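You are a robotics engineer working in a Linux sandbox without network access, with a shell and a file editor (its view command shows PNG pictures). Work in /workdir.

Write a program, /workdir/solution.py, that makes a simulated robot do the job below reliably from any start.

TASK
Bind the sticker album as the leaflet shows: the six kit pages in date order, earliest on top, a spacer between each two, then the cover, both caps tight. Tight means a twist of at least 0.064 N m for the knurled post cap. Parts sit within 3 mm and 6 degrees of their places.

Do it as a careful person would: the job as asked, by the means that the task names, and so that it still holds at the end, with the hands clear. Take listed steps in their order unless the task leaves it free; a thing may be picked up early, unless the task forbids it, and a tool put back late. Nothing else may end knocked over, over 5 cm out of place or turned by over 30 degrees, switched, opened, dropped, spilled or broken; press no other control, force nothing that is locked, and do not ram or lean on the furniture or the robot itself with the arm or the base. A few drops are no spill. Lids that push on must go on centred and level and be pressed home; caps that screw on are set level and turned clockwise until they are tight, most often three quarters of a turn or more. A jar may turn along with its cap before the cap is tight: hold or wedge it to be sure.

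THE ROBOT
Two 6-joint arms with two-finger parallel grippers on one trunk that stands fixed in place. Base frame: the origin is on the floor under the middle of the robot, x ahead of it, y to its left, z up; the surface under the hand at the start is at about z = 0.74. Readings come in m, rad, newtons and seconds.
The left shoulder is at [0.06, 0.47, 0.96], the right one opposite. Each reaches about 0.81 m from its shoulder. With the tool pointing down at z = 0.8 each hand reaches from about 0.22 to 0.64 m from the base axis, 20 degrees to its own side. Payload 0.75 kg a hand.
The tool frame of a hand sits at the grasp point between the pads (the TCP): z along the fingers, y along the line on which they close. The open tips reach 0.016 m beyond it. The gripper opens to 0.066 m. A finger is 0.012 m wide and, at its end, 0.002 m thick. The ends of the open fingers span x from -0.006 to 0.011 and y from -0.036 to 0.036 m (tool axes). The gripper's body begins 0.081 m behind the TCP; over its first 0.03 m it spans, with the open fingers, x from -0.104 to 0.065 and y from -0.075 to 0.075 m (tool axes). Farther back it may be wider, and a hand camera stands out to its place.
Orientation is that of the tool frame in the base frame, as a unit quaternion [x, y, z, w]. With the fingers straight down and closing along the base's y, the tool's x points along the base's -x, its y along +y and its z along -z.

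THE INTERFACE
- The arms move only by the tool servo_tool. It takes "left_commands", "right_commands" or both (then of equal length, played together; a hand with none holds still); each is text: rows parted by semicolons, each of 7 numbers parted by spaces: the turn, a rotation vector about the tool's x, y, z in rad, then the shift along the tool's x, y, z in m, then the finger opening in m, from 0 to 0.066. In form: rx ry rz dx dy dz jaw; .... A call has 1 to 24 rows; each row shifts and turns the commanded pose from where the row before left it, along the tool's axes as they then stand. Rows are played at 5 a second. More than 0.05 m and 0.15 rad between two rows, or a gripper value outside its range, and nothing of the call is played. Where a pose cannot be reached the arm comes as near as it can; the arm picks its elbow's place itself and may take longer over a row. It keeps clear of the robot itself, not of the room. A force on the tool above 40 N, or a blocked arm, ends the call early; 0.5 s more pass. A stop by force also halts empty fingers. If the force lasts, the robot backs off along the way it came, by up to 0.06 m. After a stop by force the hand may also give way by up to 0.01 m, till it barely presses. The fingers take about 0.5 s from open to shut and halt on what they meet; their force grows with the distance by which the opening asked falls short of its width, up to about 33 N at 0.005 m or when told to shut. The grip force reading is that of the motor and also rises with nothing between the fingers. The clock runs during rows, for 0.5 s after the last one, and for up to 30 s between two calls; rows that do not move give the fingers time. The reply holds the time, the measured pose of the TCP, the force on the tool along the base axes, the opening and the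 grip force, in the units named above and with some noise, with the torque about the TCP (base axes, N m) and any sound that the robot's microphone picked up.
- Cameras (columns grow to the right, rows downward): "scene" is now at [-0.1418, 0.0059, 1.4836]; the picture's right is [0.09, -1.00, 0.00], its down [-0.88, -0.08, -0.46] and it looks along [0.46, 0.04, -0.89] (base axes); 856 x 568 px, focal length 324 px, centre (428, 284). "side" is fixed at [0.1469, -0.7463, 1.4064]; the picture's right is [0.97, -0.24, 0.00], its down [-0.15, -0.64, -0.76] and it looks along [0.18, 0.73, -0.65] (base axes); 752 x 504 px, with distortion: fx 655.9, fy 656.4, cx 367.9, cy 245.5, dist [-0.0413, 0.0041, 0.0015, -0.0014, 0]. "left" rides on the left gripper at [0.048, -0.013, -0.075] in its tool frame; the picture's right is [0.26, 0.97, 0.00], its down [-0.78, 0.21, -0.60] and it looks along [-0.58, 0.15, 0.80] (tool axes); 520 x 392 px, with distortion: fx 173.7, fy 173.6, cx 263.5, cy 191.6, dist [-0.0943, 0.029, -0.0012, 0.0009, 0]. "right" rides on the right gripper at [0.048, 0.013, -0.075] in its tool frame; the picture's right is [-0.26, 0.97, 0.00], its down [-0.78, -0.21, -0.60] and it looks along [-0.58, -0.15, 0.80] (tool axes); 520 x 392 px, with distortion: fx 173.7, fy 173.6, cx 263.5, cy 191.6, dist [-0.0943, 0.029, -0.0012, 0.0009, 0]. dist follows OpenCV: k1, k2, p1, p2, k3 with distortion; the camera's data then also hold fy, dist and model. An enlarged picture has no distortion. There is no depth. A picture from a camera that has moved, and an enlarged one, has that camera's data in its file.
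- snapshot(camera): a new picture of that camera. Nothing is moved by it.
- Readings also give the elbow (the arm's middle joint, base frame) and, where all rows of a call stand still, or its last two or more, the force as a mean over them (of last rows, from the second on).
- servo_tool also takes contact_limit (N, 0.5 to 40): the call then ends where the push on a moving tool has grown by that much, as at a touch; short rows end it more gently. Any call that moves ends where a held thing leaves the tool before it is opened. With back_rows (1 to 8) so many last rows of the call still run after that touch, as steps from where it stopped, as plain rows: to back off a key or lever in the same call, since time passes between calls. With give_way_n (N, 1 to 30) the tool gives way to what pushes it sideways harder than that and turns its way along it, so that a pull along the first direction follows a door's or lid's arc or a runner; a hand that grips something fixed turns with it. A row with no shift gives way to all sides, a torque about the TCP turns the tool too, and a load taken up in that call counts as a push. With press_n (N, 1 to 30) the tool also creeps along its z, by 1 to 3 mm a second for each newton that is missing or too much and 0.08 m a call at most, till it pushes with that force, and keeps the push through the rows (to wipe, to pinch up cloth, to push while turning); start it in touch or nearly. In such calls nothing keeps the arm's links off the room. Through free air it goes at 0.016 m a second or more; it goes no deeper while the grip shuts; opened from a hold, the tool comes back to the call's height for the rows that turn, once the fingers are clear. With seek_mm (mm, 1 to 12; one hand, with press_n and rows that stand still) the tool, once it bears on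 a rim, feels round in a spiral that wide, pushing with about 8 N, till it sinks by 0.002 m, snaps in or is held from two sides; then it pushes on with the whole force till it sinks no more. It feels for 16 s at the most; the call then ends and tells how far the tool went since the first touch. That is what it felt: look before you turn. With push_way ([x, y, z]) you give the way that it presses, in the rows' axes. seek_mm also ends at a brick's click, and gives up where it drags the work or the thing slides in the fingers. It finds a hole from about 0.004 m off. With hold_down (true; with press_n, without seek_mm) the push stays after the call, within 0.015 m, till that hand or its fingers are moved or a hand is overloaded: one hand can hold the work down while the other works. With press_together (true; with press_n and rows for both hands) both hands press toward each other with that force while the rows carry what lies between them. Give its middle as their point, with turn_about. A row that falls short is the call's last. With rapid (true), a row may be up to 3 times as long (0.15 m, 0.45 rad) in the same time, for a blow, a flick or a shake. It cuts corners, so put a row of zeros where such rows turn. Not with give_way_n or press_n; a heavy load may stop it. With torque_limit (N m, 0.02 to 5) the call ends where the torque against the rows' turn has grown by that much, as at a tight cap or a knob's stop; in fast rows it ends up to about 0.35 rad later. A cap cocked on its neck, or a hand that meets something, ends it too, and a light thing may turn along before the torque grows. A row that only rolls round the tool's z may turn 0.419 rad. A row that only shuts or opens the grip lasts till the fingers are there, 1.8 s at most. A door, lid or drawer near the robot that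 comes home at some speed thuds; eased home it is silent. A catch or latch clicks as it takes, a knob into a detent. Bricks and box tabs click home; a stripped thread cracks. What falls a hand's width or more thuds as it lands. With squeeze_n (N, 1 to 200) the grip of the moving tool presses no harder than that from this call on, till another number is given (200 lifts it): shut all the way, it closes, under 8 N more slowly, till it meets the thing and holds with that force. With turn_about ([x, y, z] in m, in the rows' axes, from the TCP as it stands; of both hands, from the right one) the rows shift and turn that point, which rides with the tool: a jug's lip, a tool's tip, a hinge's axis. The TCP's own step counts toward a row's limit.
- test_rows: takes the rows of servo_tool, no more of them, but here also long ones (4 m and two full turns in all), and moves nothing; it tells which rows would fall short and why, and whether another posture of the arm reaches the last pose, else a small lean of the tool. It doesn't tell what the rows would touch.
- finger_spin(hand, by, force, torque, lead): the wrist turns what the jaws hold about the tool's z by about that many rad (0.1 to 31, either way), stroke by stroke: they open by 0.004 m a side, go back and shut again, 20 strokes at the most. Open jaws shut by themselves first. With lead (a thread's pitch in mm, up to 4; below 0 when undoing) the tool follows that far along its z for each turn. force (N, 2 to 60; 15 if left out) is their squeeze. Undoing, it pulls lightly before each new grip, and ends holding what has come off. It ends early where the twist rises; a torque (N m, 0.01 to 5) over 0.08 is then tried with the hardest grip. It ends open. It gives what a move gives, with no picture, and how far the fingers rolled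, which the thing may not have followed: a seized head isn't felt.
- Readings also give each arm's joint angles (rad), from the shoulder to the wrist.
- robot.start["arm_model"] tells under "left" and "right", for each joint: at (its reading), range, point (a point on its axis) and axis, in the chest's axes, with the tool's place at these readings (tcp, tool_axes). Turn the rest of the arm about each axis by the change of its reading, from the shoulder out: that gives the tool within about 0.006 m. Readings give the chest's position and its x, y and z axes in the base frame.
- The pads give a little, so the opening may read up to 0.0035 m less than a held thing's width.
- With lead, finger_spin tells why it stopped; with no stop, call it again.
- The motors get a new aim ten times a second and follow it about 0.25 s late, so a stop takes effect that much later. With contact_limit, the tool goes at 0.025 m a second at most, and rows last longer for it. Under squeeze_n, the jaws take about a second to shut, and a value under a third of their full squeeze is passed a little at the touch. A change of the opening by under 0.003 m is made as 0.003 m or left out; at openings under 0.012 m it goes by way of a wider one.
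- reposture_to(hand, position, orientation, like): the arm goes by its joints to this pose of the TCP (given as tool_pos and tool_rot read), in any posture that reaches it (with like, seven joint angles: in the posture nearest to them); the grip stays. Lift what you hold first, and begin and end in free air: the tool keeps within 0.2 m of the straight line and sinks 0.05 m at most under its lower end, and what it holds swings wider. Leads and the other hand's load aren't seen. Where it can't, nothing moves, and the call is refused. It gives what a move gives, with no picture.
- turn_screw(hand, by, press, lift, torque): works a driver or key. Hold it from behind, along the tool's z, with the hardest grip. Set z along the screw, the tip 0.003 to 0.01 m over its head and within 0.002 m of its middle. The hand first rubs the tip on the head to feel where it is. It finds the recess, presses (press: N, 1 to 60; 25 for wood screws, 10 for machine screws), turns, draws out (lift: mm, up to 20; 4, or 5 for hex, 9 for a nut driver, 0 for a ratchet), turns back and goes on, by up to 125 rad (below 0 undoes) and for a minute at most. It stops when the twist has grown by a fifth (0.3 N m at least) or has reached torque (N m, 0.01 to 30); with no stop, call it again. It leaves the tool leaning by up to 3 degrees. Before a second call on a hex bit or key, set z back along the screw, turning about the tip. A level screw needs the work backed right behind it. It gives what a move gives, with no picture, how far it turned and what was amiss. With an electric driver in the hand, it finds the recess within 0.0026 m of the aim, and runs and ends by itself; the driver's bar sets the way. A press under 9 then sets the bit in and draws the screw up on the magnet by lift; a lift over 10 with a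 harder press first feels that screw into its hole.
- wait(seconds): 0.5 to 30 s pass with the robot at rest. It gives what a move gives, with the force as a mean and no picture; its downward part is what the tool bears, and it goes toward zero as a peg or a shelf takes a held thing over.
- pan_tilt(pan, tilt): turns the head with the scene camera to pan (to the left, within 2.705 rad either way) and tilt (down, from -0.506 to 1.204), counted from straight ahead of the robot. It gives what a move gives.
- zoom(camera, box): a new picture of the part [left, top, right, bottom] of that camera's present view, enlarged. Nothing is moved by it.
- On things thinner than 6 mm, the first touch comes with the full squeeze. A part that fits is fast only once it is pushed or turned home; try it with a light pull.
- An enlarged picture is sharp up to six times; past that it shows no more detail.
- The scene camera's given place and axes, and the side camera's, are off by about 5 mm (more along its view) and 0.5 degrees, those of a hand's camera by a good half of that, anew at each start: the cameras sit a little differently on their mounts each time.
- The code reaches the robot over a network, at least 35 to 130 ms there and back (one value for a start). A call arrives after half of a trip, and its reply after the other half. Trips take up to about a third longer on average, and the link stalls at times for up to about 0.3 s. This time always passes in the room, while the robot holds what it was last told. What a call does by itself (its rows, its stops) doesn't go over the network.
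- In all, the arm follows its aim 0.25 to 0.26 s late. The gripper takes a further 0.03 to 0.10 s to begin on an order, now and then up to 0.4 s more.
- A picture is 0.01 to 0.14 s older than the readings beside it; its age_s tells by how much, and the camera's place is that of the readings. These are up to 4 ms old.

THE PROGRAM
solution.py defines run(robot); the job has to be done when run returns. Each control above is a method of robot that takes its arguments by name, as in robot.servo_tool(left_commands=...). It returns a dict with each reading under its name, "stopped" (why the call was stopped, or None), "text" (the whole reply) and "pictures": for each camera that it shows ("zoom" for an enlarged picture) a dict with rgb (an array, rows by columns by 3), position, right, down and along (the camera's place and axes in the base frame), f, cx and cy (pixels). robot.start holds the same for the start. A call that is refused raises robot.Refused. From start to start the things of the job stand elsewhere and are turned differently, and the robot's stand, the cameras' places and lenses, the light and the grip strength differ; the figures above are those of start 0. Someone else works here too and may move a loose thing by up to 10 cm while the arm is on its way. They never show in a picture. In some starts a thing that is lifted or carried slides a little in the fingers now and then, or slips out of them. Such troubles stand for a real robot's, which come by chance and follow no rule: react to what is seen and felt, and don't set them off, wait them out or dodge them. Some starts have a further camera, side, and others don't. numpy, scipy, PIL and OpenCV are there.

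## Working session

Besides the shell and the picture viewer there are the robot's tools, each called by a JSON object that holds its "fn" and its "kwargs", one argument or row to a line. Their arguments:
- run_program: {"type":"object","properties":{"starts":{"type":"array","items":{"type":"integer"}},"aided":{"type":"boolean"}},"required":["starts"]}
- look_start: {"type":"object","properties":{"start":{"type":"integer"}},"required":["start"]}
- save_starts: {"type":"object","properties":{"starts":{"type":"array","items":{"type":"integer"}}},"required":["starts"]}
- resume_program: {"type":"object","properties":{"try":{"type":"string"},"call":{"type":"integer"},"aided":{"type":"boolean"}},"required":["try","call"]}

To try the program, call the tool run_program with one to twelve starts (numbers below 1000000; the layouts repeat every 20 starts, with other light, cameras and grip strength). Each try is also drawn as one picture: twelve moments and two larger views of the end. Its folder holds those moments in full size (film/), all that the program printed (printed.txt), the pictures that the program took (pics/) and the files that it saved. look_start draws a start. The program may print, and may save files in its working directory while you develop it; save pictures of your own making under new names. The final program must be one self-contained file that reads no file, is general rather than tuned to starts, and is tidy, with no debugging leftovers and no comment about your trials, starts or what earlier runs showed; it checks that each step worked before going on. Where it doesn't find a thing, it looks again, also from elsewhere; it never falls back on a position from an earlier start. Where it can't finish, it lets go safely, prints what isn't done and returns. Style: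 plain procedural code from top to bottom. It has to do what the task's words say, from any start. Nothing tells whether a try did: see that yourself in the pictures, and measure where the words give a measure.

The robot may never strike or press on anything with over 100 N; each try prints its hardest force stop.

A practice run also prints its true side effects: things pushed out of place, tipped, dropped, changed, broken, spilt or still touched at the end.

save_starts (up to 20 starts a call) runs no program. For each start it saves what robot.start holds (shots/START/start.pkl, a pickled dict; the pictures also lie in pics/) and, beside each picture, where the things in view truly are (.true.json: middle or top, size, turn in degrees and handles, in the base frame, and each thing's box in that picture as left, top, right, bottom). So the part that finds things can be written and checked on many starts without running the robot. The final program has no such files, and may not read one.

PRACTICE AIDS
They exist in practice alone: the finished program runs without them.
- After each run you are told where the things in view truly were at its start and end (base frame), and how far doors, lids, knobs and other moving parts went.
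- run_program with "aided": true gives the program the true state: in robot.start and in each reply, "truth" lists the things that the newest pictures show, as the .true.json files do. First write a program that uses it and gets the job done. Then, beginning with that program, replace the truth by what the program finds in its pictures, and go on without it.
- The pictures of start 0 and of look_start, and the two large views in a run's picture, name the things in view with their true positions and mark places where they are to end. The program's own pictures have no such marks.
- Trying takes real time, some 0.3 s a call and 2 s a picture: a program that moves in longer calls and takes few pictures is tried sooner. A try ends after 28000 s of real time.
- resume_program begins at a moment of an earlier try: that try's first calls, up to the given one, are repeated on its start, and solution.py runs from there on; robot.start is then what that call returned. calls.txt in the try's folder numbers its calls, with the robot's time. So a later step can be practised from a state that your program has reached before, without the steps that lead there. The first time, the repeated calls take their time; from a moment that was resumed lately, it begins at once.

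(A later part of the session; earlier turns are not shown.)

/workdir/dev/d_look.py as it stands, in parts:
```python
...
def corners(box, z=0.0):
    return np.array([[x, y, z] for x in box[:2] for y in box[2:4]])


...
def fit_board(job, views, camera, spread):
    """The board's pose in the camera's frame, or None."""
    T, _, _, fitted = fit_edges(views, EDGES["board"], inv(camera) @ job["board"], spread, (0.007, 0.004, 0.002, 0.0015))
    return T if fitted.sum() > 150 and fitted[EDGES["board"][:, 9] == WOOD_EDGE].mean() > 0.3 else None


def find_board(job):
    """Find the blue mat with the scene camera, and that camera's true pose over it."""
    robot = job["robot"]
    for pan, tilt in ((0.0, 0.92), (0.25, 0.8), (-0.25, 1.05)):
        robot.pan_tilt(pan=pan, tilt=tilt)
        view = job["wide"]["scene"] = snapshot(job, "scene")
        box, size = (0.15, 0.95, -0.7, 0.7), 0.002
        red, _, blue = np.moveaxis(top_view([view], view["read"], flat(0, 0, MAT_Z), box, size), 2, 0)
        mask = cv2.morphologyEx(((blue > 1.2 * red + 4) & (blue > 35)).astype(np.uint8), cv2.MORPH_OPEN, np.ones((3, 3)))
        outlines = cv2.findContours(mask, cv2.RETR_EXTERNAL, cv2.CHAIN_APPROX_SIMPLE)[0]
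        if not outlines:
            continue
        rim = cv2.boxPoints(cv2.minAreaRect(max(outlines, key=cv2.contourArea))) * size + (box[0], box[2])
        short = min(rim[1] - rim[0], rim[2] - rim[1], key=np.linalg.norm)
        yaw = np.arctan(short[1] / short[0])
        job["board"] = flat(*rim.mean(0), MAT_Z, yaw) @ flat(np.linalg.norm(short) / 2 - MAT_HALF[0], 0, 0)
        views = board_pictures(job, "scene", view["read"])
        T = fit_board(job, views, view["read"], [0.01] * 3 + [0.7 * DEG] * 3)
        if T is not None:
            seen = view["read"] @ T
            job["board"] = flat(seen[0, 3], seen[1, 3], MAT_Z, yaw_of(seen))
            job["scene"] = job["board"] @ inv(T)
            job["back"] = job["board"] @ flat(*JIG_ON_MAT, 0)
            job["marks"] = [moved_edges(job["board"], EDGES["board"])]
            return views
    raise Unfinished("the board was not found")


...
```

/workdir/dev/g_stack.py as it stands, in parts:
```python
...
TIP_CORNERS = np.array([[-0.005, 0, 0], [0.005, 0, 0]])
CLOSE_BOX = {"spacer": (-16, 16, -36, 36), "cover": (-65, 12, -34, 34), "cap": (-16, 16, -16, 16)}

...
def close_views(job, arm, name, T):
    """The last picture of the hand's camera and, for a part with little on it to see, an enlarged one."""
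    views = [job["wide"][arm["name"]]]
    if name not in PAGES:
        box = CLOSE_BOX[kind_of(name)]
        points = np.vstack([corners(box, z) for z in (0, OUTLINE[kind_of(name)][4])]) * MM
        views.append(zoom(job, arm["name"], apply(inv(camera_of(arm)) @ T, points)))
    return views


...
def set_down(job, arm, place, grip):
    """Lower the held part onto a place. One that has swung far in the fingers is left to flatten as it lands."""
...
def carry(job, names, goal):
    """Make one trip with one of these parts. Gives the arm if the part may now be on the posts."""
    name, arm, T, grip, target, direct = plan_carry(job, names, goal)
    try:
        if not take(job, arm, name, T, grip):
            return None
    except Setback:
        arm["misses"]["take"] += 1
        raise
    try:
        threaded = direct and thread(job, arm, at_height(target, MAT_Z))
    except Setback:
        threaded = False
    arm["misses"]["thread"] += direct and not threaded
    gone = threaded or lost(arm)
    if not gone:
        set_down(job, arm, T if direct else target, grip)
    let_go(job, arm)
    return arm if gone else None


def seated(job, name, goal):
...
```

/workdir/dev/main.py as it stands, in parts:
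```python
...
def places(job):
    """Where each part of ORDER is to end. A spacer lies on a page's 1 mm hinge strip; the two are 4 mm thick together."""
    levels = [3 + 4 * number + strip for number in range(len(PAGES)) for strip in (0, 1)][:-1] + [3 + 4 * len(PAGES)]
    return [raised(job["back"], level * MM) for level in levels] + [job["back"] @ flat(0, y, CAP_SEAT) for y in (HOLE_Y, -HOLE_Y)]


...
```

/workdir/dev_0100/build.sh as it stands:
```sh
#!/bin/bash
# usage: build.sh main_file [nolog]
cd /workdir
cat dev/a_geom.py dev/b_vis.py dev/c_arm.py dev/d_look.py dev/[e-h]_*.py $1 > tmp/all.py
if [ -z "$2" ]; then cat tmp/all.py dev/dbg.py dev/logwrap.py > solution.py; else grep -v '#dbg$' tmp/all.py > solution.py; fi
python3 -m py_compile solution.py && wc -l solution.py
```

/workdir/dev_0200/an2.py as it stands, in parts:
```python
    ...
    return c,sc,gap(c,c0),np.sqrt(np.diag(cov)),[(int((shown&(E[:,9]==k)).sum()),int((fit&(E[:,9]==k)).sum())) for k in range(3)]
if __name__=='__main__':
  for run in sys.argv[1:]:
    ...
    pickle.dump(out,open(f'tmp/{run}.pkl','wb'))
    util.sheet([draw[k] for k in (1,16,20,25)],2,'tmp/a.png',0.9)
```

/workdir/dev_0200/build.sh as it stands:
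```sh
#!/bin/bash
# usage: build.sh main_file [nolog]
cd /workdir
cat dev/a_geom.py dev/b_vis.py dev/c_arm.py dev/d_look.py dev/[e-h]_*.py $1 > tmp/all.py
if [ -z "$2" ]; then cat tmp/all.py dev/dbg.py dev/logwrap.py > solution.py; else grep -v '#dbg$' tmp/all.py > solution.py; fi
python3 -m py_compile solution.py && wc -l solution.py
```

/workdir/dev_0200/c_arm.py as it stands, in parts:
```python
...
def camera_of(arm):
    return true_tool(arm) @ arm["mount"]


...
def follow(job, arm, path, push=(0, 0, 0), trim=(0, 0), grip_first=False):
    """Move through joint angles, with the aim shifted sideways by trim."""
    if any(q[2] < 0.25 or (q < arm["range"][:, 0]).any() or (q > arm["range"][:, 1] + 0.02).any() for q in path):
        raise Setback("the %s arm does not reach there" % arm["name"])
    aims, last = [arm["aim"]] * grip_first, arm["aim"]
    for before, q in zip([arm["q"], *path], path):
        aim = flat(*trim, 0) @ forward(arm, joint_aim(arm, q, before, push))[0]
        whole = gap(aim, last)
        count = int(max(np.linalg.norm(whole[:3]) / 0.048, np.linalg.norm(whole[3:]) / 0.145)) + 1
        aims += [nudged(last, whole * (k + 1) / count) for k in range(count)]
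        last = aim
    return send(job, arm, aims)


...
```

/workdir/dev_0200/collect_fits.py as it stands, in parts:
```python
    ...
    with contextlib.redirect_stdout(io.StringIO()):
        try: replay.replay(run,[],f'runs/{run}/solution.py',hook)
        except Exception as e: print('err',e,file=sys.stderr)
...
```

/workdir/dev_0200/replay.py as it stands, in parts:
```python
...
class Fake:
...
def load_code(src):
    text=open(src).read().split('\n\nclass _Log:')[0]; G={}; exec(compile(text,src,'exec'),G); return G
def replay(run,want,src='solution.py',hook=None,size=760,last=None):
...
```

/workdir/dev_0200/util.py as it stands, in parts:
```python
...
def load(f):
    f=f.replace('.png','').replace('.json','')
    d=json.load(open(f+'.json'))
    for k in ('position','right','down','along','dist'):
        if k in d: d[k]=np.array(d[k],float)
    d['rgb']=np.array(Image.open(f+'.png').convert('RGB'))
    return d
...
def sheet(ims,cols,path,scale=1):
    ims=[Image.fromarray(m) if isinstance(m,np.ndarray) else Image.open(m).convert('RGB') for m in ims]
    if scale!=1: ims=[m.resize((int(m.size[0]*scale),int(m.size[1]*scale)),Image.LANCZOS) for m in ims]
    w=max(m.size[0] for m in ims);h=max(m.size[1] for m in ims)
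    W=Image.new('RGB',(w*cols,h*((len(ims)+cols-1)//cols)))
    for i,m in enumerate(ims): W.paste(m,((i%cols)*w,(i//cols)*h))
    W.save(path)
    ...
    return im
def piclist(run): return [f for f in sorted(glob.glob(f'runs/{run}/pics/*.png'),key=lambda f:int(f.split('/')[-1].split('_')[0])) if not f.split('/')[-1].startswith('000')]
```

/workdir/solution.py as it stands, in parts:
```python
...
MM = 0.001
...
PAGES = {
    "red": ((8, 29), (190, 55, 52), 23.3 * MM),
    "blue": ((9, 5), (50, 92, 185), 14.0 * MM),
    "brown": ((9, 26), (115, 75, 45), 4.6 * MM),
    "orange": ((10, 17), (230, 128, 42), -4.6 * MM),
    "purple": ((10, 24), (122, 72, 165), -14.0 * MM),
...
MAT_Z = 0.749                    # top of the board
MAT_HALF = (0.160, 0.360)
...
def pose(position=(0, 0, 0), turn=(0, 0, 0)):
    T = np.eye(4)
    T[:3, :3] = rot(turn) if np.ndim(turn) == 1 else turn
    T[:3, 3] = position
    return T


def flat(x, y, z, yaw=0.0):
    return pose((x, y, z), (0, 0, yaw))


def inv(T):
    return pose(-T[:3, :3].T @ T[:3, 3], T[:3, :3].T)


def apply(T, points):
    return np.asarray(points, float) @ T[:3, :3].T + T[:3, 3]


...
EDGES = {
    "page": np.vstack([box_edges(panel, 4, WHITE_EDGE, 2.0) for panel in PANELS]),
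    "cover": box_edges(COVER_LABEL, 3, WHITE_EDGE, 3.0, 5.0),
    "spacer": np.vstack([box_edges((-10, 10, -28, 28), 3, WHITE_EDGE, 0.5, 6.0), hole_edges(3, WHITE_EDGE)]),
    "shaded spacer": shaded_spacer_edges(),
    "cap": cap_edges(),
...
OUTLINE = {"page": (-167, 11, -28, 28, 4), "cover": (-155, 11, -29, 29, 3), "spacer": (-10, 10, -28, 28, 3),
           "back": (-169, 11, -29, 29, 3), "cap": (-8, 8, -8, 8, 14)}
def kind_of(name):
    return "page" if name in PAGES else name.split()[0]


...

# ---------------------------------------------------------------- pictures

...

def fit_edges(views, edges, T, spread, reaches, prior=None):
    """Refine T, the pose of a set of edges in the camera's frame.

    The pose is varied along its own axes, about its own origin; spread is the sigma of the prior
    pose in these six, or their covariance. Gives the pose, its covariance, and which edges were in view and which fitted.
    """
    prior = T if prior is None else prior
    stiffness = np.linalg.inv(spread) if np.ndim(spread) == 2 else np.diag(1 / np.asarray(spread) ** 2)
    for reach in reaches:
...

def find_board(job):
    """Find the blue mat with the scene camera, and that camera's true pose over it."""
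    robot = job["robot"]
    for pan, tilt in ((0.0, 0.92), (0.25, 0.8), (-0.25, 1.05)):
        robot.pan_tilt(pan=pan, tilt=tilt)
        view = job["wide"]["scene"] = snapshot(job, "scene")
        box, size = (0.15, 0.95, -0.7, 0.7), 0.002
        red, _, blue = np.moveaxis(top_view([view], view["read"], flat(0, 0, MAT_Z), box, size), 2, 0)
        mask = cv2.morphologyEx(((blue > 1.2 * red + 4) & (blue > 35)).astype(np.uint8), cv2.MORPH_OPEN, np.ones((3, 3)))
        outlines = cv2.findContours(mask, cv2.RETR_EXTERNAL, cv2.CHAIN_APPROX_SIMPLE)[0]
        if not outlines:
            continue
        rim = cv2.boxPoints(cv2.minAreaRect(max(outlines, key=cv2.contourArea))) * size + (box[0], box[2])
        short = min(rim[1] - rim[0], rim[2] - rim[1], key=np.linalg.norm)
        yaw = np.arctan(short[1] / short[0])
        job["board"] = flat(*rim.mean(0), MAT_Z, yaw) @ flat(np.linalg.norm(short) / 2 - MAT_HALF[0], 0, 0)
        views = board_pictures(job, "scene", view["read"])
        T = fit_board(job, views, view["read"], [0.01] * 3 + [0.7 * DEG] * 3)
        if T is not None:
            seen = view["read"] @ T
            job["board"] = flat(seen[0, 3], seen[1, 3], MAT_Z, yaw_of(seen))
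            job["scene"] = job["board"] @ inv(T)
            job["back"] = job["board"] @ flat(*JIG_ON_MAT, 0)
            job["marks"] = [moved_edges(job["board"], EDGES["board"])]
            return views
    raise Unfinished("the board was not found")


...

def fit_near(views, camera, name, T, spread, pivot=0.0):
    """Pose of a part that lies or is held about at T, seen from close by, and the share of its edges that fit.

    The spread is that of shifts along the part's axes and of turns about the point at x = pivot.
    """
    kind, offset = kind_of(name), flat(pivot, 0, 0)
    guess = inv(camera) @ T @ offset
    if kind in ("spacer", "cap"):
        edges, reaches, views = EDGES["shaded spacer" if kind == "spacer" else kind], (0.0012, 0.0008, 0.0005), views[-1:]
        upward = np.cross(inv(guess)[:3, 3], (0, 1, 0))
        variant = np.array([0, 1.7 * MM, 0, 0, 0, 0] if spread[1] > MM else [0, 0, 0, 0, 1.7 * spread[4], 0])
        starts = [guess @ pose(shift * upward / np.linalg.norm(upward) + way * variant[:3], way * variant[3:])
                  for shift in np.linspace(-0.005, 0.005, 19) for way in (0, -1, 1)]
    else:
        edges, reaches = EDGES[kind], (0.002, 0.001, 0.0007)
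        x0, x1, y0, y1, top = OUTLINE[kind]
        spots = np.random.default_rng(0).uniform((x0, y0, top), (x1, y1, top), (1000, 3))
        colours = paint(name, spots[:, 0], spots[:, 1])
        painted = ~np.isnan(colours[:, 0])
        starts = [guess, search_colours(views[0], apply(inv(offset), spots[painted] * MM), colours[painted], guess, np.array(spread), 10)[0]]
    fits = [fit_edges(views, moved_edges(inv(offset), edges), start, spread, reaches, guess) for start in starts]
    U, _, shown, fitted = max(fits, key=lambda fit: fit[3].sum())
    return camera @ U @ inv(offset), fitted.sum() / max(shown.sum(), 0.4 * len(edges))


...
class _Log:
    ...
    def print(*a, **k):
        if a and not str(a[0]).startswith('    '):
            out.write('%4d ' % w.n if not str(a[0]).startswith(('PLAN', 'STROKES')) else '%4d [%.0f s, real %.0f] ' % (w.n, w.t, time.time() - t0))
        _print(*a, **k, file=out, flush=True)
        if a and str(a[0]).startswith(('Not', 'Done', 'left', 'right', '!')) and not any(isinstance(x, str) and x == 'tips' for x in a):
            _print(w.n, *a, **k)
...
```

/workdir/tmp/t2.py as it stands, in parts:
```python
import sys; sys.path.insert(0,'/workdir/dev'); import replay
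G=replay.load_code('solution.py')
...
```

```bash
cd /workdir; sed -n '1,/PLAN/p' runs/040_start2004/debug.txt | cut -c1-700; cat > tmp/t3.py <<'E'
import sys; sys.path.insert(0,'/workdir/dev'); import replay,util,numpy as np
run='040_start2004'
def hook(G):
    fb=G['find_board']
    def f(job):
        v=fb(job); print('BOARD',job['board'][:3,3],G['yaw_of'](job['board'])*57.3,'scene err',G['gap'](job['scene'],job['wide']['scene']['read'])/G['UNITS']); return v
    G['find_board']=f
    fn=G['fit_near']
    def g(views,camera,name,T,*a):
        U,s=fn(views,camera,name,T,*a); c=G['apply'](U,(-0.078,0,0.002))
        tr=[x for x in R[0].L[R[0].i-1][3]['truth'] if 'green' in x['name']][0]
        print('FIT',views[0]['num'],'%.2f'%s,(c*1000).round(1),(G['rotvec'](U)*57.3).round(1),'truth',tr['centre'],tr['yaw'],tr['tilt']); return U,s
    G['fit_near']=g
    r=G['run']
    def rr(F): R.append(F); r(F)
    G['run']=rr
    G['print']=lambda *a,**k:None
R=[]
F=replay.Fake(run); print({k:v.split('/')[-1] for k,v in F.files.items()})
nums=[int(F.files[k].split('/')[-1][:3]) for k in (23,35,48,53 if 53 in F.files else 55)]
d=replay.replay(run,nums,f'runs/{run}/solution.py',hook,size=900)
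util.sheet([d[k] for k in nums if k in d],2,'tmp/a.png')
E
python tmp/t3.py
```

```text
   6 left tips 18 [-0.03 -1.37 21.52] [ 0.04  0.02 -0.04]
  12 right tips 18 [ 3.52 -0.19 23.17] [ 0.08  0.06 -0.28]
  16 cap score 0.63568777
  16 cap score 0.605948
  16   parts cover [ 134. -132.    1.] [ 0.  3. -0.]; spacer 0 [-92. 120.   8.] [ 0.  0. -0.]; spacer 1 [-92. 210.   8.] [0. 0. 0.]; spacer 2 [-92. 300.   8.] [ 0.  0. -0.]; spacer 3 [ -93. -300.    8.] [-0.  0.  0.]; spacer 4 [ -93. -210.    8.] [-0.  0. -0.]; orange [139.  44.  -3.] [-0.  2. -0.]; blue [ 136. -309.   -0.] [ 0.  2. -0.]; brown [138. 308.  -2.] [-0.  2. -0.]; red [138. 132.  -3.] [-0.  2. -0.]; green [138. 220.  -2.] [-0.  2. -0.]; purple [ 137. -221.   -1.] [ 0.  2. -0.]; cap 0 [-98.  -9.   0.] [0. 0. 0.]; cap 1 [-97. -80.   0.] [0. 0. 0.]
  16 [13 s, real 31] PLAN green left cost 8.0 x -115 pitch 27 direct yaws 0 1 d 579
{4: '004_left.png', 6: '007_zoom.png', 10: '011_right.png', 12: '014_zoom.png', 14: '016_scene.png', 15: '017_zoom.png', 16: '018_zoom.png', 19: '022_left.png', 23: '027_left.png', 27: '032_left.png', 31: '036_left.png', 35: '041_left.png', 37: '044_left.png', 41: '048_left.png', 48: '057_left.png', 51: '060_left.png', 55: '065_zoom.png'}
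BOARD [ 0.38 -0.01  0.75] 0.6144028170126776 scene err [22.18  2.74 21.23 -0.2   1.67 -0.  ]
FIT 27 0.89 [431.5 206.3 759.1] [ 0.  -0.3  0.6] truth [0.441, 0.2, 0.759] -90.0 0
FIT 32 0.78 [431.3 206.3 759.3] [ 0.3 -0.4  0.6] truth [0.441, 0.2, 0.759] -90.0 0
FIT 36 0.85 [431.5 206.6 759.2] [ 0.3 -0.5  0.7] truth [0.441, 0.2, 0.759] -90.0 0
FIT 41 0.69 [433.7 204.2 775.5] [-0.6 -1.1  1.8] truth [0.444, 0.198, 0.775] -89.0 1
FIT 44 0.78 [434.2 -56.6 812.9] [0.5 0.2 0.6] truth [0.441, -0.063, 0.813] -90.0 1
FIT 48 0.78 [435.2 -58.3 799.9] [-0.4 -0.3  1. ] truth [0.442, -0.064, 0.8] -90.0 1
FIT 57 0.72 [434.3 -58.  794. ] [-0.  -1.1  0.5] truth [0.441, -0.064, 0.794] -90.0 1
FIT 60 0.85 [434.4 -58.6 783.7] [ 0.2 -1.   0.7] truth [0.441, -0.065, 0.784] -90.0 1
```

View /workdir/tmp/a.png

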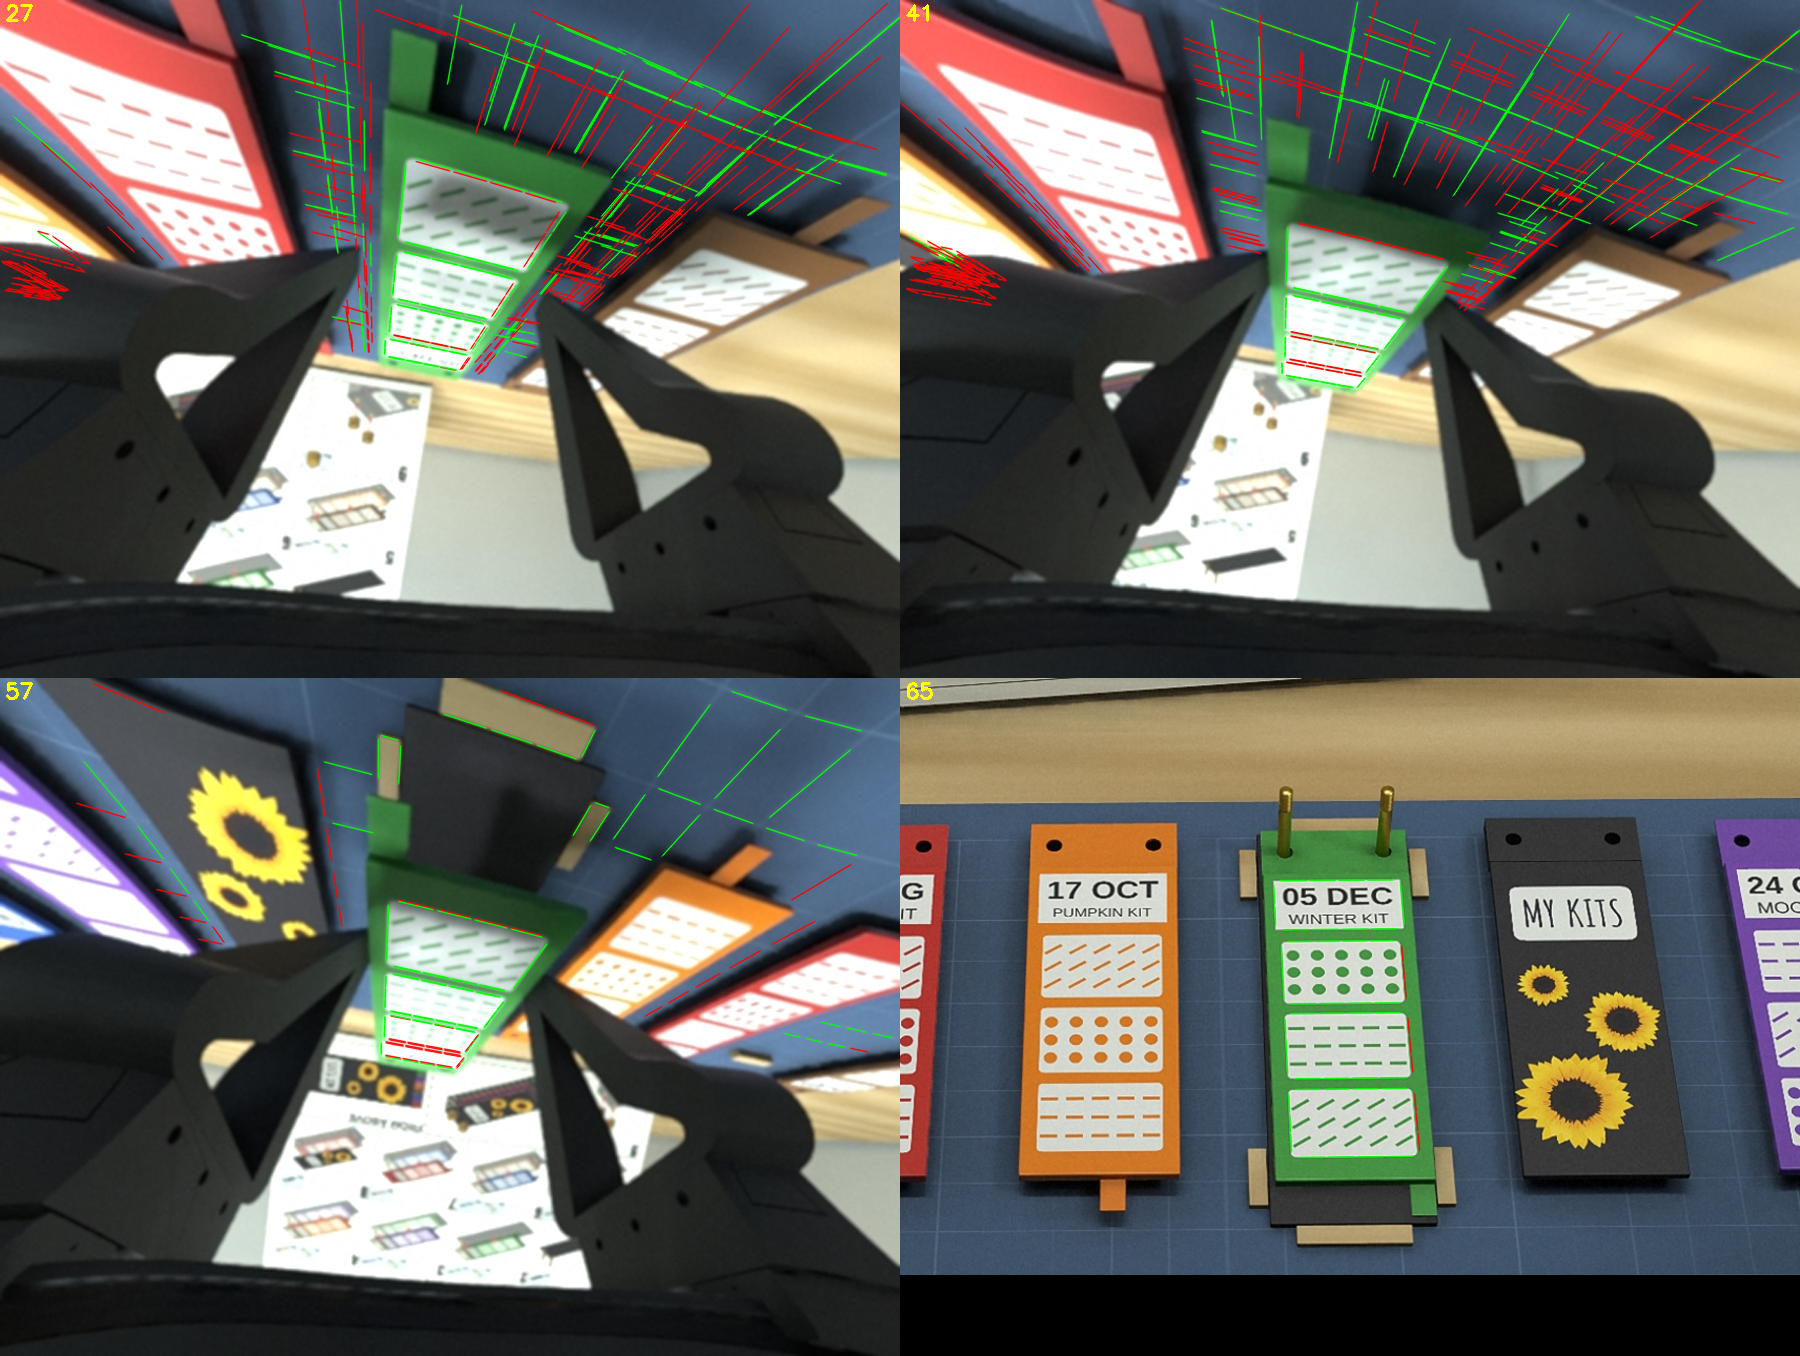

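```bash
cd /workdir; cat > dev/board_test.py <<'E'
"""board_test.py [src]: find_board + find_parts on the first scene pictures of each distinct start"""
import sys,glob,os,re,time; sys.path.insert(0,'/workdir/dev'); import replay,util,numpy as np
G=replay.load_code(sys.argv[1] if len(sys.argv)>1 else 'solution.py'); G['print']=lambda *a,**k:None
class R:
    def __init__(s,fs): s.fs=list(fs)
    def pan_tilt(s,**k): pass
    def snapshot(s,camera): return {'pictures':{camera:util.load(s.fs.pop(0))}}
    def zoom(s,**k): return {'pictures':{'zoom':util.load(s.fs.pop(0))}}
def cases():
    out={}
    for d in sorted(glob.glob('runs/*_start*')):
        fs=sorted(glob.glob(d+'/pics/*.png')); fs=[f for f in fs if not os.path.basename(f).startswith('000')]
        for i,f in enumerate(fs[:12]):
            if f.endswith('scene.png') and i+2<len(fs) and 'zoom' in fs[i+1] and 'zoom' in fs[i+2]:
                out[int(d.split('start')[1])]=fs[i:i+3]; break
    return out
if __name__=='__main__':
  for st,fs in sorted(cases().items()):
    job={'robot':R(fs),'wide':{},'bound':{},'risers':[]}; t=time.time()
    try: v=G['find_board'](job)
    except Exception as e: print(st,'FAILED',repr(e)); continue
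    _,_,sh,fi=G['fit_edges'](v,G['EDGES']['board'],G['inv'](job['scene'])@job['board'],[1e-6]*6,(0.0015,))
    print(st,fs[0].split('/')[1],'board',(job['board'][:2,3]*1000).round(),'%.1f'%(G['yaw_of'](job['board'])*57.3),'scene',(G['gap'](job['scene'],job['wide']['scene']['read'])/G['UNITS']).round(1),sh.sum(),fi.sum(),'wood %.2f'%fi[G['EDGES']['board'][:,9]==1].mean(),'%.1fs'%(time.time()-t))
E
python dev/board_test.py
```

```text
0 032_start0 board [393. -29.] -0.1 scene [ 4.  -3.1 -3.3  0.2  0.3  0. ] 540 456 wood 0.88 0.5s
1 011_start1 board [384. -74.] -0.3 scene [-5.8 -0.8  2.3  0.1 -0.4 -0. ] 552 439 wood 0.82 0.5s
3 033_start3 board [391.  71.] 0.0 scene [-1.5 -6.   3.9  0.5 -0.1 -0. ] 351 298 wood 0.72 0.4s
4 032_start4 board [389. -21.] 0.1 scene [ 3.6  1.2 -6.5 -0.1  0.3 -0. ] 532 435 wood 0.80 0.5s
5 032_start5 board [395. -17.] 0.0 scene [ 5.8  1.4  2.  -0.1  0.4 -0. ] 543 451 wood 0.75 0.5s
6 029_start6 board [390. -60.] 0.3 scene [ 1.8  2.6 -5.6 -0.2  0.1 -0. ] 538 431 wood 0.82 0.5s
8 019_start8 board [439. -15.] -0.3 scene [-0.7  5.8 -0.  -0.4 -0.1  0. ] 557 459 wood 0.80 0.5s
10 014_start10 board [439. -61.] 0.1 scene [-2.1  5.5  1.  -0.4 -0.2  0. ] 670 491 wood 0.80 0.5s
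14 026_start14 board [435.  32.] 0.3 scene [-1.4  1.7 -3.1 -0.1 -0.1  0. ] 568 443 wood 0.80 0.5s
15 008_start15 board [496. -59.] -0.2 scene [ 1.8  7.5  2.1 -0.6  0.1 -0. ] 523 432 wood 0.80 0.5s
18 029_start18 board [500.  86.] -0.2 scene [ 2.4  6.9  1.2 -0.5  0.2 -0. ] 517 433 wood 0.85 0.5s
23 037_start23 board [378.  73.] -0.1 scene [ -2.9  -3.1 -15.2   0.2  -0.2  -0. ] 745 507 wood 0.70 0.5s
30 030_start30 board [449. -65.] 0.1 scene [-0.6  6.5 11.4 -0.5 -0.   0. ] 665 465 wood 0.82 0.5s
34 034_start34 board [437.  42.] -0.1 scene [-0.   8.5 -5.7 -0.7 -0.   0. ] 536 438 wood 0.85 0.5s
35 036_start35 board [491. -62.] -0.1 scene [ 1.   0.6  1.5 -0.   0.1 -0. ] 546 437 wood 0.78 0.5s
38 036_start38 board [491.  72.] 0.0 scene [-3.1 -8.3  7.7  0.6 -0.2 -0. ] 729 514 wood 0.85 0.5s
58 037_start58 board [495.  73.] -0.7 scene [ 6.   3.3  1.2 -0.3  0.5 -0. ] 514 439 wood 0.88 0.5s
101 031_start101 board [384. -71.] 0.1 scene [ 2.5 -0.2 -7.7  0.   0.2  0. ] 632 474 wood 0.90 0.5s
202 031_start202 board [438.  70.] -0.9 scene [-1.6 -2.5 -0.4  0.2 -0.1 -0. ] 541 444 wood 0.80 0.5s
303 031_start303 board [394.  82.] 0.7 scene [ 3.9 -1.7  2.1  0.1  0.3  0. ] 543 455 wood 0.82 0.5s
404 031_start404 board [386. -17.] 0.3 scene [-6.  -0.5 -5.4  0.  -0.5 -0. ] 537 440 wood 0.80 0.5s
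505 031_start505 board [382. -11.] 0.2 scene [-4.1  2.8 -3.4 -0.2 -0.3  0. ] 542 460 wood 0.90 0.5s
607 031_start607 board [398. -21.] 0.2 scene [ 8.4  2.5  5.  -0.2  0.6 -0. ] 553 453 wood 0.88 0.5s
709 031_start709 board [387. -70.] 0.1 scene [ 0.3  0.7  3.1 -0.1  0.  -0. ] 539 438 wood 0.82 0.5s
811 031_start811 board [441. -76.] 0.3 scene [ 2.4 -7.4  6.5  0.6  0.2  0. ] 540 438 wood 0.88 0.5s
912 031_start912 board [399. -18.] -0.5 scene [10.9  5.9  2.2 -0.5  0.8 -0. ] 653 476 wood 0.80 0.5s
1013 031_start1013 board [397. -11.] -0.2 scene [ 2.2  3.4  3.4 -0.3  0.2 -0. ] 533 441 wood 0.90 0.5s
1116 031_start1116 board [391. -66.] 0.1 scene [ 3.3  0.  -0.2 -0.   0.3 -0. ] 549 442 wood 0.80 0.6s
1217 031_start1217 board [436.  40.] 0.1 scene [-2.2  5.8  1.1 -0.4 -0.2  0. ] 657 465 wood 0.80 0.6s
2002 039_start2002 board [446.  81.] -0.2 scene [ 3.1  0.7  0.9 -0.1  0.2 -0. ] 558 450 wood 0.80 0.5s
2004 040_start2004 board [383. -14.] 0.6 scene [22.2  2.7 21.2 -0.2  1.7 -0. ] 540 262 wood 0.55 0.5s
3009 040_start3009 board [394. -61.] 0.1 scene [ 4.8 10.3 -3.5 -0.8  0.4 -0. ] 710 520 wood 0.82 0.5s
```

```bash
cd /workdir; cp -r dev dev_0520; python - <<'E'
def sub(f,a,b):
    s=open(f).read(); assert s.count(a)==1,(f,a,s.count(a)); open(f,'w').write(s.replace(a,b))
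sub('dev/d_look.py','''    """The board's pose in the camera's frame, or None."""
    T, _, _, fitted = fit_edges(views, EDGES["board"], inv(camera) @ job["board"], spread, (0.007, 0.004, 0.002, 0.0015))
''','''    """The board's pose in the camera's frame, or None. Its grid repeats, so the fit is begun from several places."""
    guess = inv(camera) @ job["board"]
    shifts = [np.zeros(3)] + [way * size * axis for size, axis in zip(spread, np.eye(3)) if size > MM for way in (-0.7, 0.7, -1.4, 1.4)]
    fits = [fit_edges(views, EDGES["board"], guess @ pose(shift), spread, (0.007, 0.004, 0.002, 0.0015), guess) for shift in shifts]
    T, _, _, fitted = max(fits, key=lambda fit: fit[3].sum())
''')
sub('dev/c_arm.py','''    if any(q[2] < 0.25 or''','''    straightest = min(0.25, arm["q"][2] - 0.05)
    if any(q[2] < straightest or''')
sub('dev/g_stack.py','''CLOSE_BOX = {"spacer"''','''CLOSE_BOX = {"page": (-112, 12, -30, 30), "spacer"''')
sub('dev/g_stack.py','''    """The last picture of the hand's camera and, for a part with little on it to see, an enlarged one."""
    views = [job["wide"][arm["name"]]]
    if name not in PAGES:
        box = CLOSE_BOX[kind_of(name)]
        points = np.vstack([corners(box, z) for z in (0, OUTLINE[kind_of(name)][4])]) * MM
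        views.append(zoom(job, arm["name"], apply(inv(camera_of(arm)) @ T, points)))
    return views
''','''    """The last picture of the hand's camera, and an enlarged one of the part at T."""
    points = np.vstack([corners(CLOSE_BOX[kind_of(name)], z) for z in (0, OUTLINE[kind_of(name)][4])]) * MM
    return [job["wide"][arm["name"]], zoom(job, arm["name"], apply(inv(camera_of(arm)) @ T, points))]
''')
sub('dev/g_stack.py','''    if not gone:
        set_down(job, arm, T if direct else target, grip)
''','''    try:
        if not gone:
            set_down(job, arm, T if direct else target, grip)
    except Setback:
        gone = True
''')
E
dev/build.sh dev/main.py; cat > tmp/t4.py <<'E'
import sys; sys.path.insert(0,'/workdir/dev'); sys.argv=sys.argv[:2]; import board_test as B, numpy as np, util
G=B.G; rng=np.random.default_rng(1); bad=0;n=0
load=util.load
for st,fs in sorted(B.cases().items()):
  if st not in (2004,23,30,912,3009,38,10,1217,101,607): continue
  out=[]
  for k in range(4):
    dp=rng.normal(0,0.004,3)*(k>0); da=rng.normal(0,0.006)*(k>0); R=G['rot'](rng.normal(0,0.006,3)*(k>0))
    def ld(f):
        p=load(f); al=np.array(p['along']); p['position']=np.array(p['position'])+dp+da*al
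        for a in('right','down','along'): p[a]=R@np.array(p[a])
        return p
    util.load=ld
    job={'robot':B.R(fs),'wide':{},'bound':{},'risers':[]}
    try: v=G['find_board'](job)
    except Exception as e: out.append('F'); continue
    _,_,sh,fi=G['fit_edges'](v,G['EDGES']['board'],G['inv'](job['scene'])@job['board'],[1e-6]*6,(0.0015,))
    out.append(int(fi.sum()))
  print(st,out,flush=True)
E
(python tmp/t4.py final_v1.py > tmp/old.txt &  time python tmp/t4.py solution.py > tmp/new.txt; wait); paste tmp/old.txt tmp/new.txt
```

```text
1687 solution.py
10 [491, 491, 491, 489]	10 [491, 491, 491, 490]
23 [507, 507, 508, 507]	23 [504, 507, 508, 507]
30 [465, 465, 465, 465]	30 [465, 465, 465, 465]
38 [514, 374, 216, 365]	38 [515, 513, 'F', 'F']
101 [474, 474, 474, 474]	101 [474, 474, 474, 474]
607 [453, 453, 453, 453]	607 [453, 453, 453, 453]
912 [476, 477, 476, 477]	912 [476, 477, 476, 477]
1217 [465, 465, 465, 465]	1217 [465, 465, 465, 465]
2004 [262, 264, 452, 452]	2004 [452, 452, 452, 452]
3009 [520, 520, 521, 520]	3009 [520, 521, 521, 521]
real	2m46.880s
user	3m7.922s
sys	0m2.082s
```

```bash
cd /workdir; cat > tmp/t5.py <<'E'
import sys; sys.path.insert(0,'/workdir/dev'); sys.argv=['x','final_v1.py']; import board_test as B, numpy as np, util, cv2
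G=B.G; fb=G['fit_board']; mar=cv2.minAreaRect
def f(job,views,camera,spread):
    job['guess']=job['board']; return fb(job,views,camera,spread)
G['fit_board']=f
class C:
    def __getattr__(s,n): return getattr(cv2,n)
    def minAreaRect(s,c): r=mar(c); s.r=r; return r
G['cv2']=c=C()
for st,fs in sorted(B.cases().items()):
    job={'robot':B.R(fs),'wide':{},'bound':{},'risers':[]}
    G['find_board'](job)
    seen=job['wide']['scene']['read']@G['inv'](job['scene'])@job['board']
    print(st,(G['gap'](job['guess'],seen)/G['UNITS']).round(1),np.sort(np.array(c.r[1])*2).round())
fs=B.cases(); util.sheet([fs[38][0],fs[2004][0]],2,'tmp/a.png',1)
E
python tmp/t5.py
```

```text
Traceback (most recent call last):
  File "/workdir/tmp/t5.py", line 14, in <module>
    print(st,(G['gap'](job['guess'],seen)/G['UNITS']).round(1),np.sort(np.array(c.r[1])*2).round())
                                          ~^^^^^^^^^
KeyError: 'UNITS'
```

```bash
cd /workdir; sed -i "s/G\['UNITS'\]/np.array([.001]*3+[.01745]*3)/" tmp/t5.py; python tmp/t5.py
```

```text
0 [ 0.7 -1.  -6.3  0.2  0.3  0.1] [316. 716.]
1 [-12.2   1.1   6.2   0.1  -0.4   0.3] [310. 706.]
3 [-10.4  -1.8   5.5   0.5  -0.1   0.4] [311. 707.]
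4 [ 4.2 -0.6 -9.  -0.1  0.3  0.1] [319. 721.]
5 [ 0.5  0.7 -2.1 -0.1  0.4 -0. ] [318. 716.]
6 [ 1.3  0.2 -6.6 -0.2  0.1 -0.1] [318. 720.]
8 [-2.6  1.1  0.6 -0.4 -0.1 -0.2] [317. 715.]
10 [-7.5  1.4  3.1 -0.4 -0.2 -0.1] [314. 712.]
14 [-3.3  0.6 -2.1 -0.1 -0.1 -0. ] [316. 716.]
15 [-2.8  1.8  1.2 -0.6  0.1 -0.4] [318. 713.]
18 [-1.6  1.1 -1.6 -0.5  0.2 -0.4] [318. 717.]
23 [ 11.7  -0.  -12.9   0.2  -0.2   0.1] [326. 730.]
30 [-14.8   1.8  12.5  -0.5  -0.   -0.1] [312. 702.]
34 [ 3.8  1.7 -6.1 -0.7 -0.  -0.4] [320. 723.]
35 [-5.   0.   0.7 -0.   0.1  0.1] [316. 712.]
38 [-12.8  -2.6  11.1   0.6  -0.2   0.4] [315. 708.]
58 [ 0.4  0.9 -4.1 -0.3  0.5 -0.1] [318. 717.]
101 [ 4.4 -1.2 -9.5  0.   0.2 -0.1] [320. 724.]
202 [-6.  -0.5  1.1  0.2 -0.1  0.2] [315. 713.]
303 [-2.9 -0.8 -0.4  0.1  0.3  0.2] [317. 715.]
404 [-5.2  0.1 -1.2  0.  -0.5  0. ] [313. 715.]
505 [-3.9 -0.5 -0.5 -0.2 -0.3 -0.2] [314. 716.]
607 [-1.7  0.3 -0.8 -0.2  0.6 -0.2] [318. 714.]
709 [-8.8 -0.1  3.  -0.1  0.  -0.1] [312. 708.]
811 [-6.8 -2.   3.9  0.6  0.2  0.3] [314. 711.]
912 [ 4.4  1.9 -5.3 -0.5  0.8 -0.4] [324. 721.]
1013 [-5.5  0.3  1.9 -0.3  0.2 -0.3] [315. 713.]
1116 [-1.6 -0.  -2.5 -0.   0.3  0.1] [317. 717.]
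1217 [-6.5  1.5  2.5 -0.4 -0.2 -0.1] [314. 712.]
2002 [-2.1  0.4 -1.6 -0.1  0.2 -0.1] [317. 716.]
2004 [-7.2  0.5  6.7 -0.2  1.7 -0.1] [309. 706.]
3009 [ 4.5  2.6 -6.  -0.8  0.4 -0.6] [323. 723.]
```

```bash
cd /workdir; python - <<'E'
def sub(f,a,b):
    s=open(f).read(); assert s.count(a)==1,(f,a,s.count(a)); open(f,'w').write(s.replace(a,b))
sub('dev/d_look.py','''        short = min(rim[1] - rim[0], rim[2] - rim[1], key=np.linalg.norm)
        yaw = np.arctan(short[1] / short[0])
        job["board"] = flat(*rim.mean(0), MAT_Z, yaw) @ flat(np.linalg.norm(short) / 2 - MAT_HALF[0], 0, 0)
''','''        short, long = sorted((rim[1] - rim[0], rim[2] - rim[1]), key=np.linalg.norm)
        scale, eye = np.clip(2 * MAT_HALF[1] / (np.linalg.norm(long) + 2 * size), 0.96, 1.04), view["read"][:3, 3]
        middle = flat(*(eye + scale * (np.r_[rim.mean(0), MAT_Z] - eye)), np.arctan(short[1] / short[0]))
        job["board"] = middle @ flat(scale * np.linalg.norm(short) / 2 + 1.5 * size - MAT_HALF[0], 0, 0)
''')
sub('dev/d_look.py','''for way in (-0.7, 0.7, -1.4, 1.4)]''','''for way in (-0.7, 0.7)]''')
sub('dev/d_look.py','''    """Find the blue mat with the scene camera, and that camera's true pose over it."""''','''    """Find the blue mat with the scene camera, and that camera's true pose over it. The mat's length tells its distance."""''')
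E
dev/build.sh dev/main.py; sed -i "s/final_v1.py/solution.py/" tmp/t5.py; sed -i 's/if st not in (.*): continue/if st not in (2004,23,30,38,1,3): continue/' tmp/t4.py; (python tmp/t5.py | cut -d']' -f1 | tr -s ' ' | paste - - > tmp/old.txt & python tmp/t4.py solution.py; wait); cat tmp/old.txt
```

```text
1688 solution.py
1 [439, 439, 439, 438]
3 [298, 298, 298, 297]
23 [506, 506, 505, 505]
30 [465, 465, 465, 465]
38 [515, 515, 515, 515]
2004 [452, 452, 452, 452]
0 [ 3.7 -1. -6.3 0.2 0.3 0.1	1 [ 0.1 0.1 -4.3 0.1 -0.4 0.3
3 [ 1. -0.9 -3.8 0.5 -0.1 0.4	4 [ 2.5 -0.4 -3.9 -0.1 0.3 0.1
5 [ 3.5 0.7 -2.1 -0.1 0.4 -0. 	6 [ 0.8 0.5 -2.7 -0.2 0.1 -0.1
8 [ 1.1 1.1 -0.1 -0.4 -0.1 -0.2	10 [-0.5 1. -1.1 -0.4 -0.2 -0.1
14 [-0.4 0.6 -2. -0.1 -0.1 -0. 	15 [ 3.5 1.5 -2. -0.6 0.1 -0.4
18 [ 0.4 1. -0.6 -0.5 0.2 -0.4	23 [ 1.8 -1.4 1.3 0.2 -0.2 0.1
30 [ 2.6 0.5 -2.3 -0.5 -0. -0.1	34 [-0.3 1.3 1.1 -0.7 -0. -0.4
35 [ 2.3 -0.3 -3.4 -0. 0.1 0.1	38 [-0.9 -1.8 2.5 0.6 -0.2 0.4
58 [ 2.1 0.8 -2.9 -0.3 0.5 -0.1	101 [-0. -0.4 -1.3 0. 0.2 -0.1
202 [-0.2 -0.3 -1.8 0.2 -0.1 0.2	303 [ 1.4 -0.6 -1.8 0.1 0.3 0.2
404 [-1.1 0. -2.4 0. -0.5 0. 	505 [-0.9 -0.5 -0.5 -0.2 -0.3 -0.2
607 [ 3.2 0.2 -2.9 -0.2 0.6 -0.2	709 [ 1.7 -0.9 -5.4 -0.1 0. -0.1
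811 [ 0.9 -2.4 -1. 0.6 0.2 0.3	912 [ 2.4 2. 0.1 -0.5 0.8 -0.4
1013 [ 0.5 0.3 -1.4 -0.3 0.2 -0.3	1116 [ 0.6 0. -1.6 -0. 0.3 0.1
1217 [ 0.6 1.7 -1.7 -0.4 -0.2 -0.1	2002 [ 1.2 0.4 -2. -0.1 0.2 -0.1
2004 [-2. 0.4 -0.3 -0. -0.4 0. 	3009 [ 1.1 3.1 1. -0.8 0.4 -0.6
```

```bash
cd /workdir; cat > tmp/t6.py <<'E'
import sys,time; sys.path.insert(0,'/workdir/dev'); sys.argv=['x','solution.py']; import board_test as B, numpy as np, util, cv2
G=B.G
def survey(run,first,later,bound=()):
    d=f'runs/{run}/pics/'
    job={'robot':B.R([d+x+'.png' for x in first+later]),'wide':{},'bound':{},'risers':[],'arms':[]}
    v=G['find_board'](job); job['parts']=G['find_parts'](job,v,job['scene']); P0=dict(job['parts'])
    for n,T in zip(bound,G['places'](job)): job['bound'][n]=T
    while job['robot'].fs:
        f=job['robot'].fs[0][-12:]; t=time.time(); G['survey'](job); t=time.time()-t
        print(run,f,len(job['parts']),'%.1fs'%t,[(n,((G['inv'](job['back'])@T)[:3,3]*1000).round().tolist(),(G['rotvec'](G['inv'](job['back'])@T)*57.3).round().tolist()) for n,T in job['parts'].items() if not any(G['kind_of'](m)==G['kind_of'](n) and np.linalg.norm(G['centre_of'](n,T)-G['centre_of'](n,U))<0.003 for m,U in P0.items())],flush=True)
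    return job
if __name__=='__main__':
    m=G['matches']
    def mm(image,name,size,count):
        r=m(image,name,size,count)
        if name=='red': print('   ',[(round(float(s),2),*(G['centre_of']('red',T)[:2]*1000).round().astype(int).tolist(),round(G['yaw_of'](T)*57.3)) for s,T in r if abs(G['centre_of']('red',T)[1]+0.05)<0.04])
        return r
    G['matches']=mm
    survey('039_start2004',['016_scene','017_zoom','018_zoom'],['086_zoom','087_zoom','200_zoom','201_zoom','226_zoom','227_zoom'][0:0]+['086_zoom','087_zoom','200_zoom','201_zoom','226_zoom','227_zoom'])
    survey('037_start58',['016_scene','017_zoom','018_zoom'],['631_zoom','632_zoom'][:0]+sys.argv[2:]+[f[-12:-4] for f in sorted(__import__('glob').glob('runs/037_start58/pics/63[01]_zoom.png'))],['green','spacer 1','purple','spacer 3','orange','spacer 5','brown','spacer 7'])
E
python tmp/t6.py
```

```text
    []
    [(0.84, 48, -44, 0), (0.52, 12, -44, -180), (0.5, 50, -58, 0)]
039_start2004 086_zoom.png 13 9.6s []
    [(0.54, 48, -60, -180), (0.52, 68, -60, -180)]
039_start2004 200_zoom.png 13 9.8s []
    []
039_start2004 226_zoom.png 13 10.3s []
    []
    [(0.73, 66, -42, -180), (0.53, 52, -44, -180), (0.5, 228, -44, 0), (0.5, 228, -60, 0), (0.47, 228, -76, 0), (0.46, 104, -42, 0), (0.45, 30, -42, -180), (0.44, 226, -30, 0), (0.43, 218, -86, -92), (0.42, 80, -44, 0), (0.42, 68, -56, -168)]
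037_start58 630_zoom.png 5 10.0s []
```

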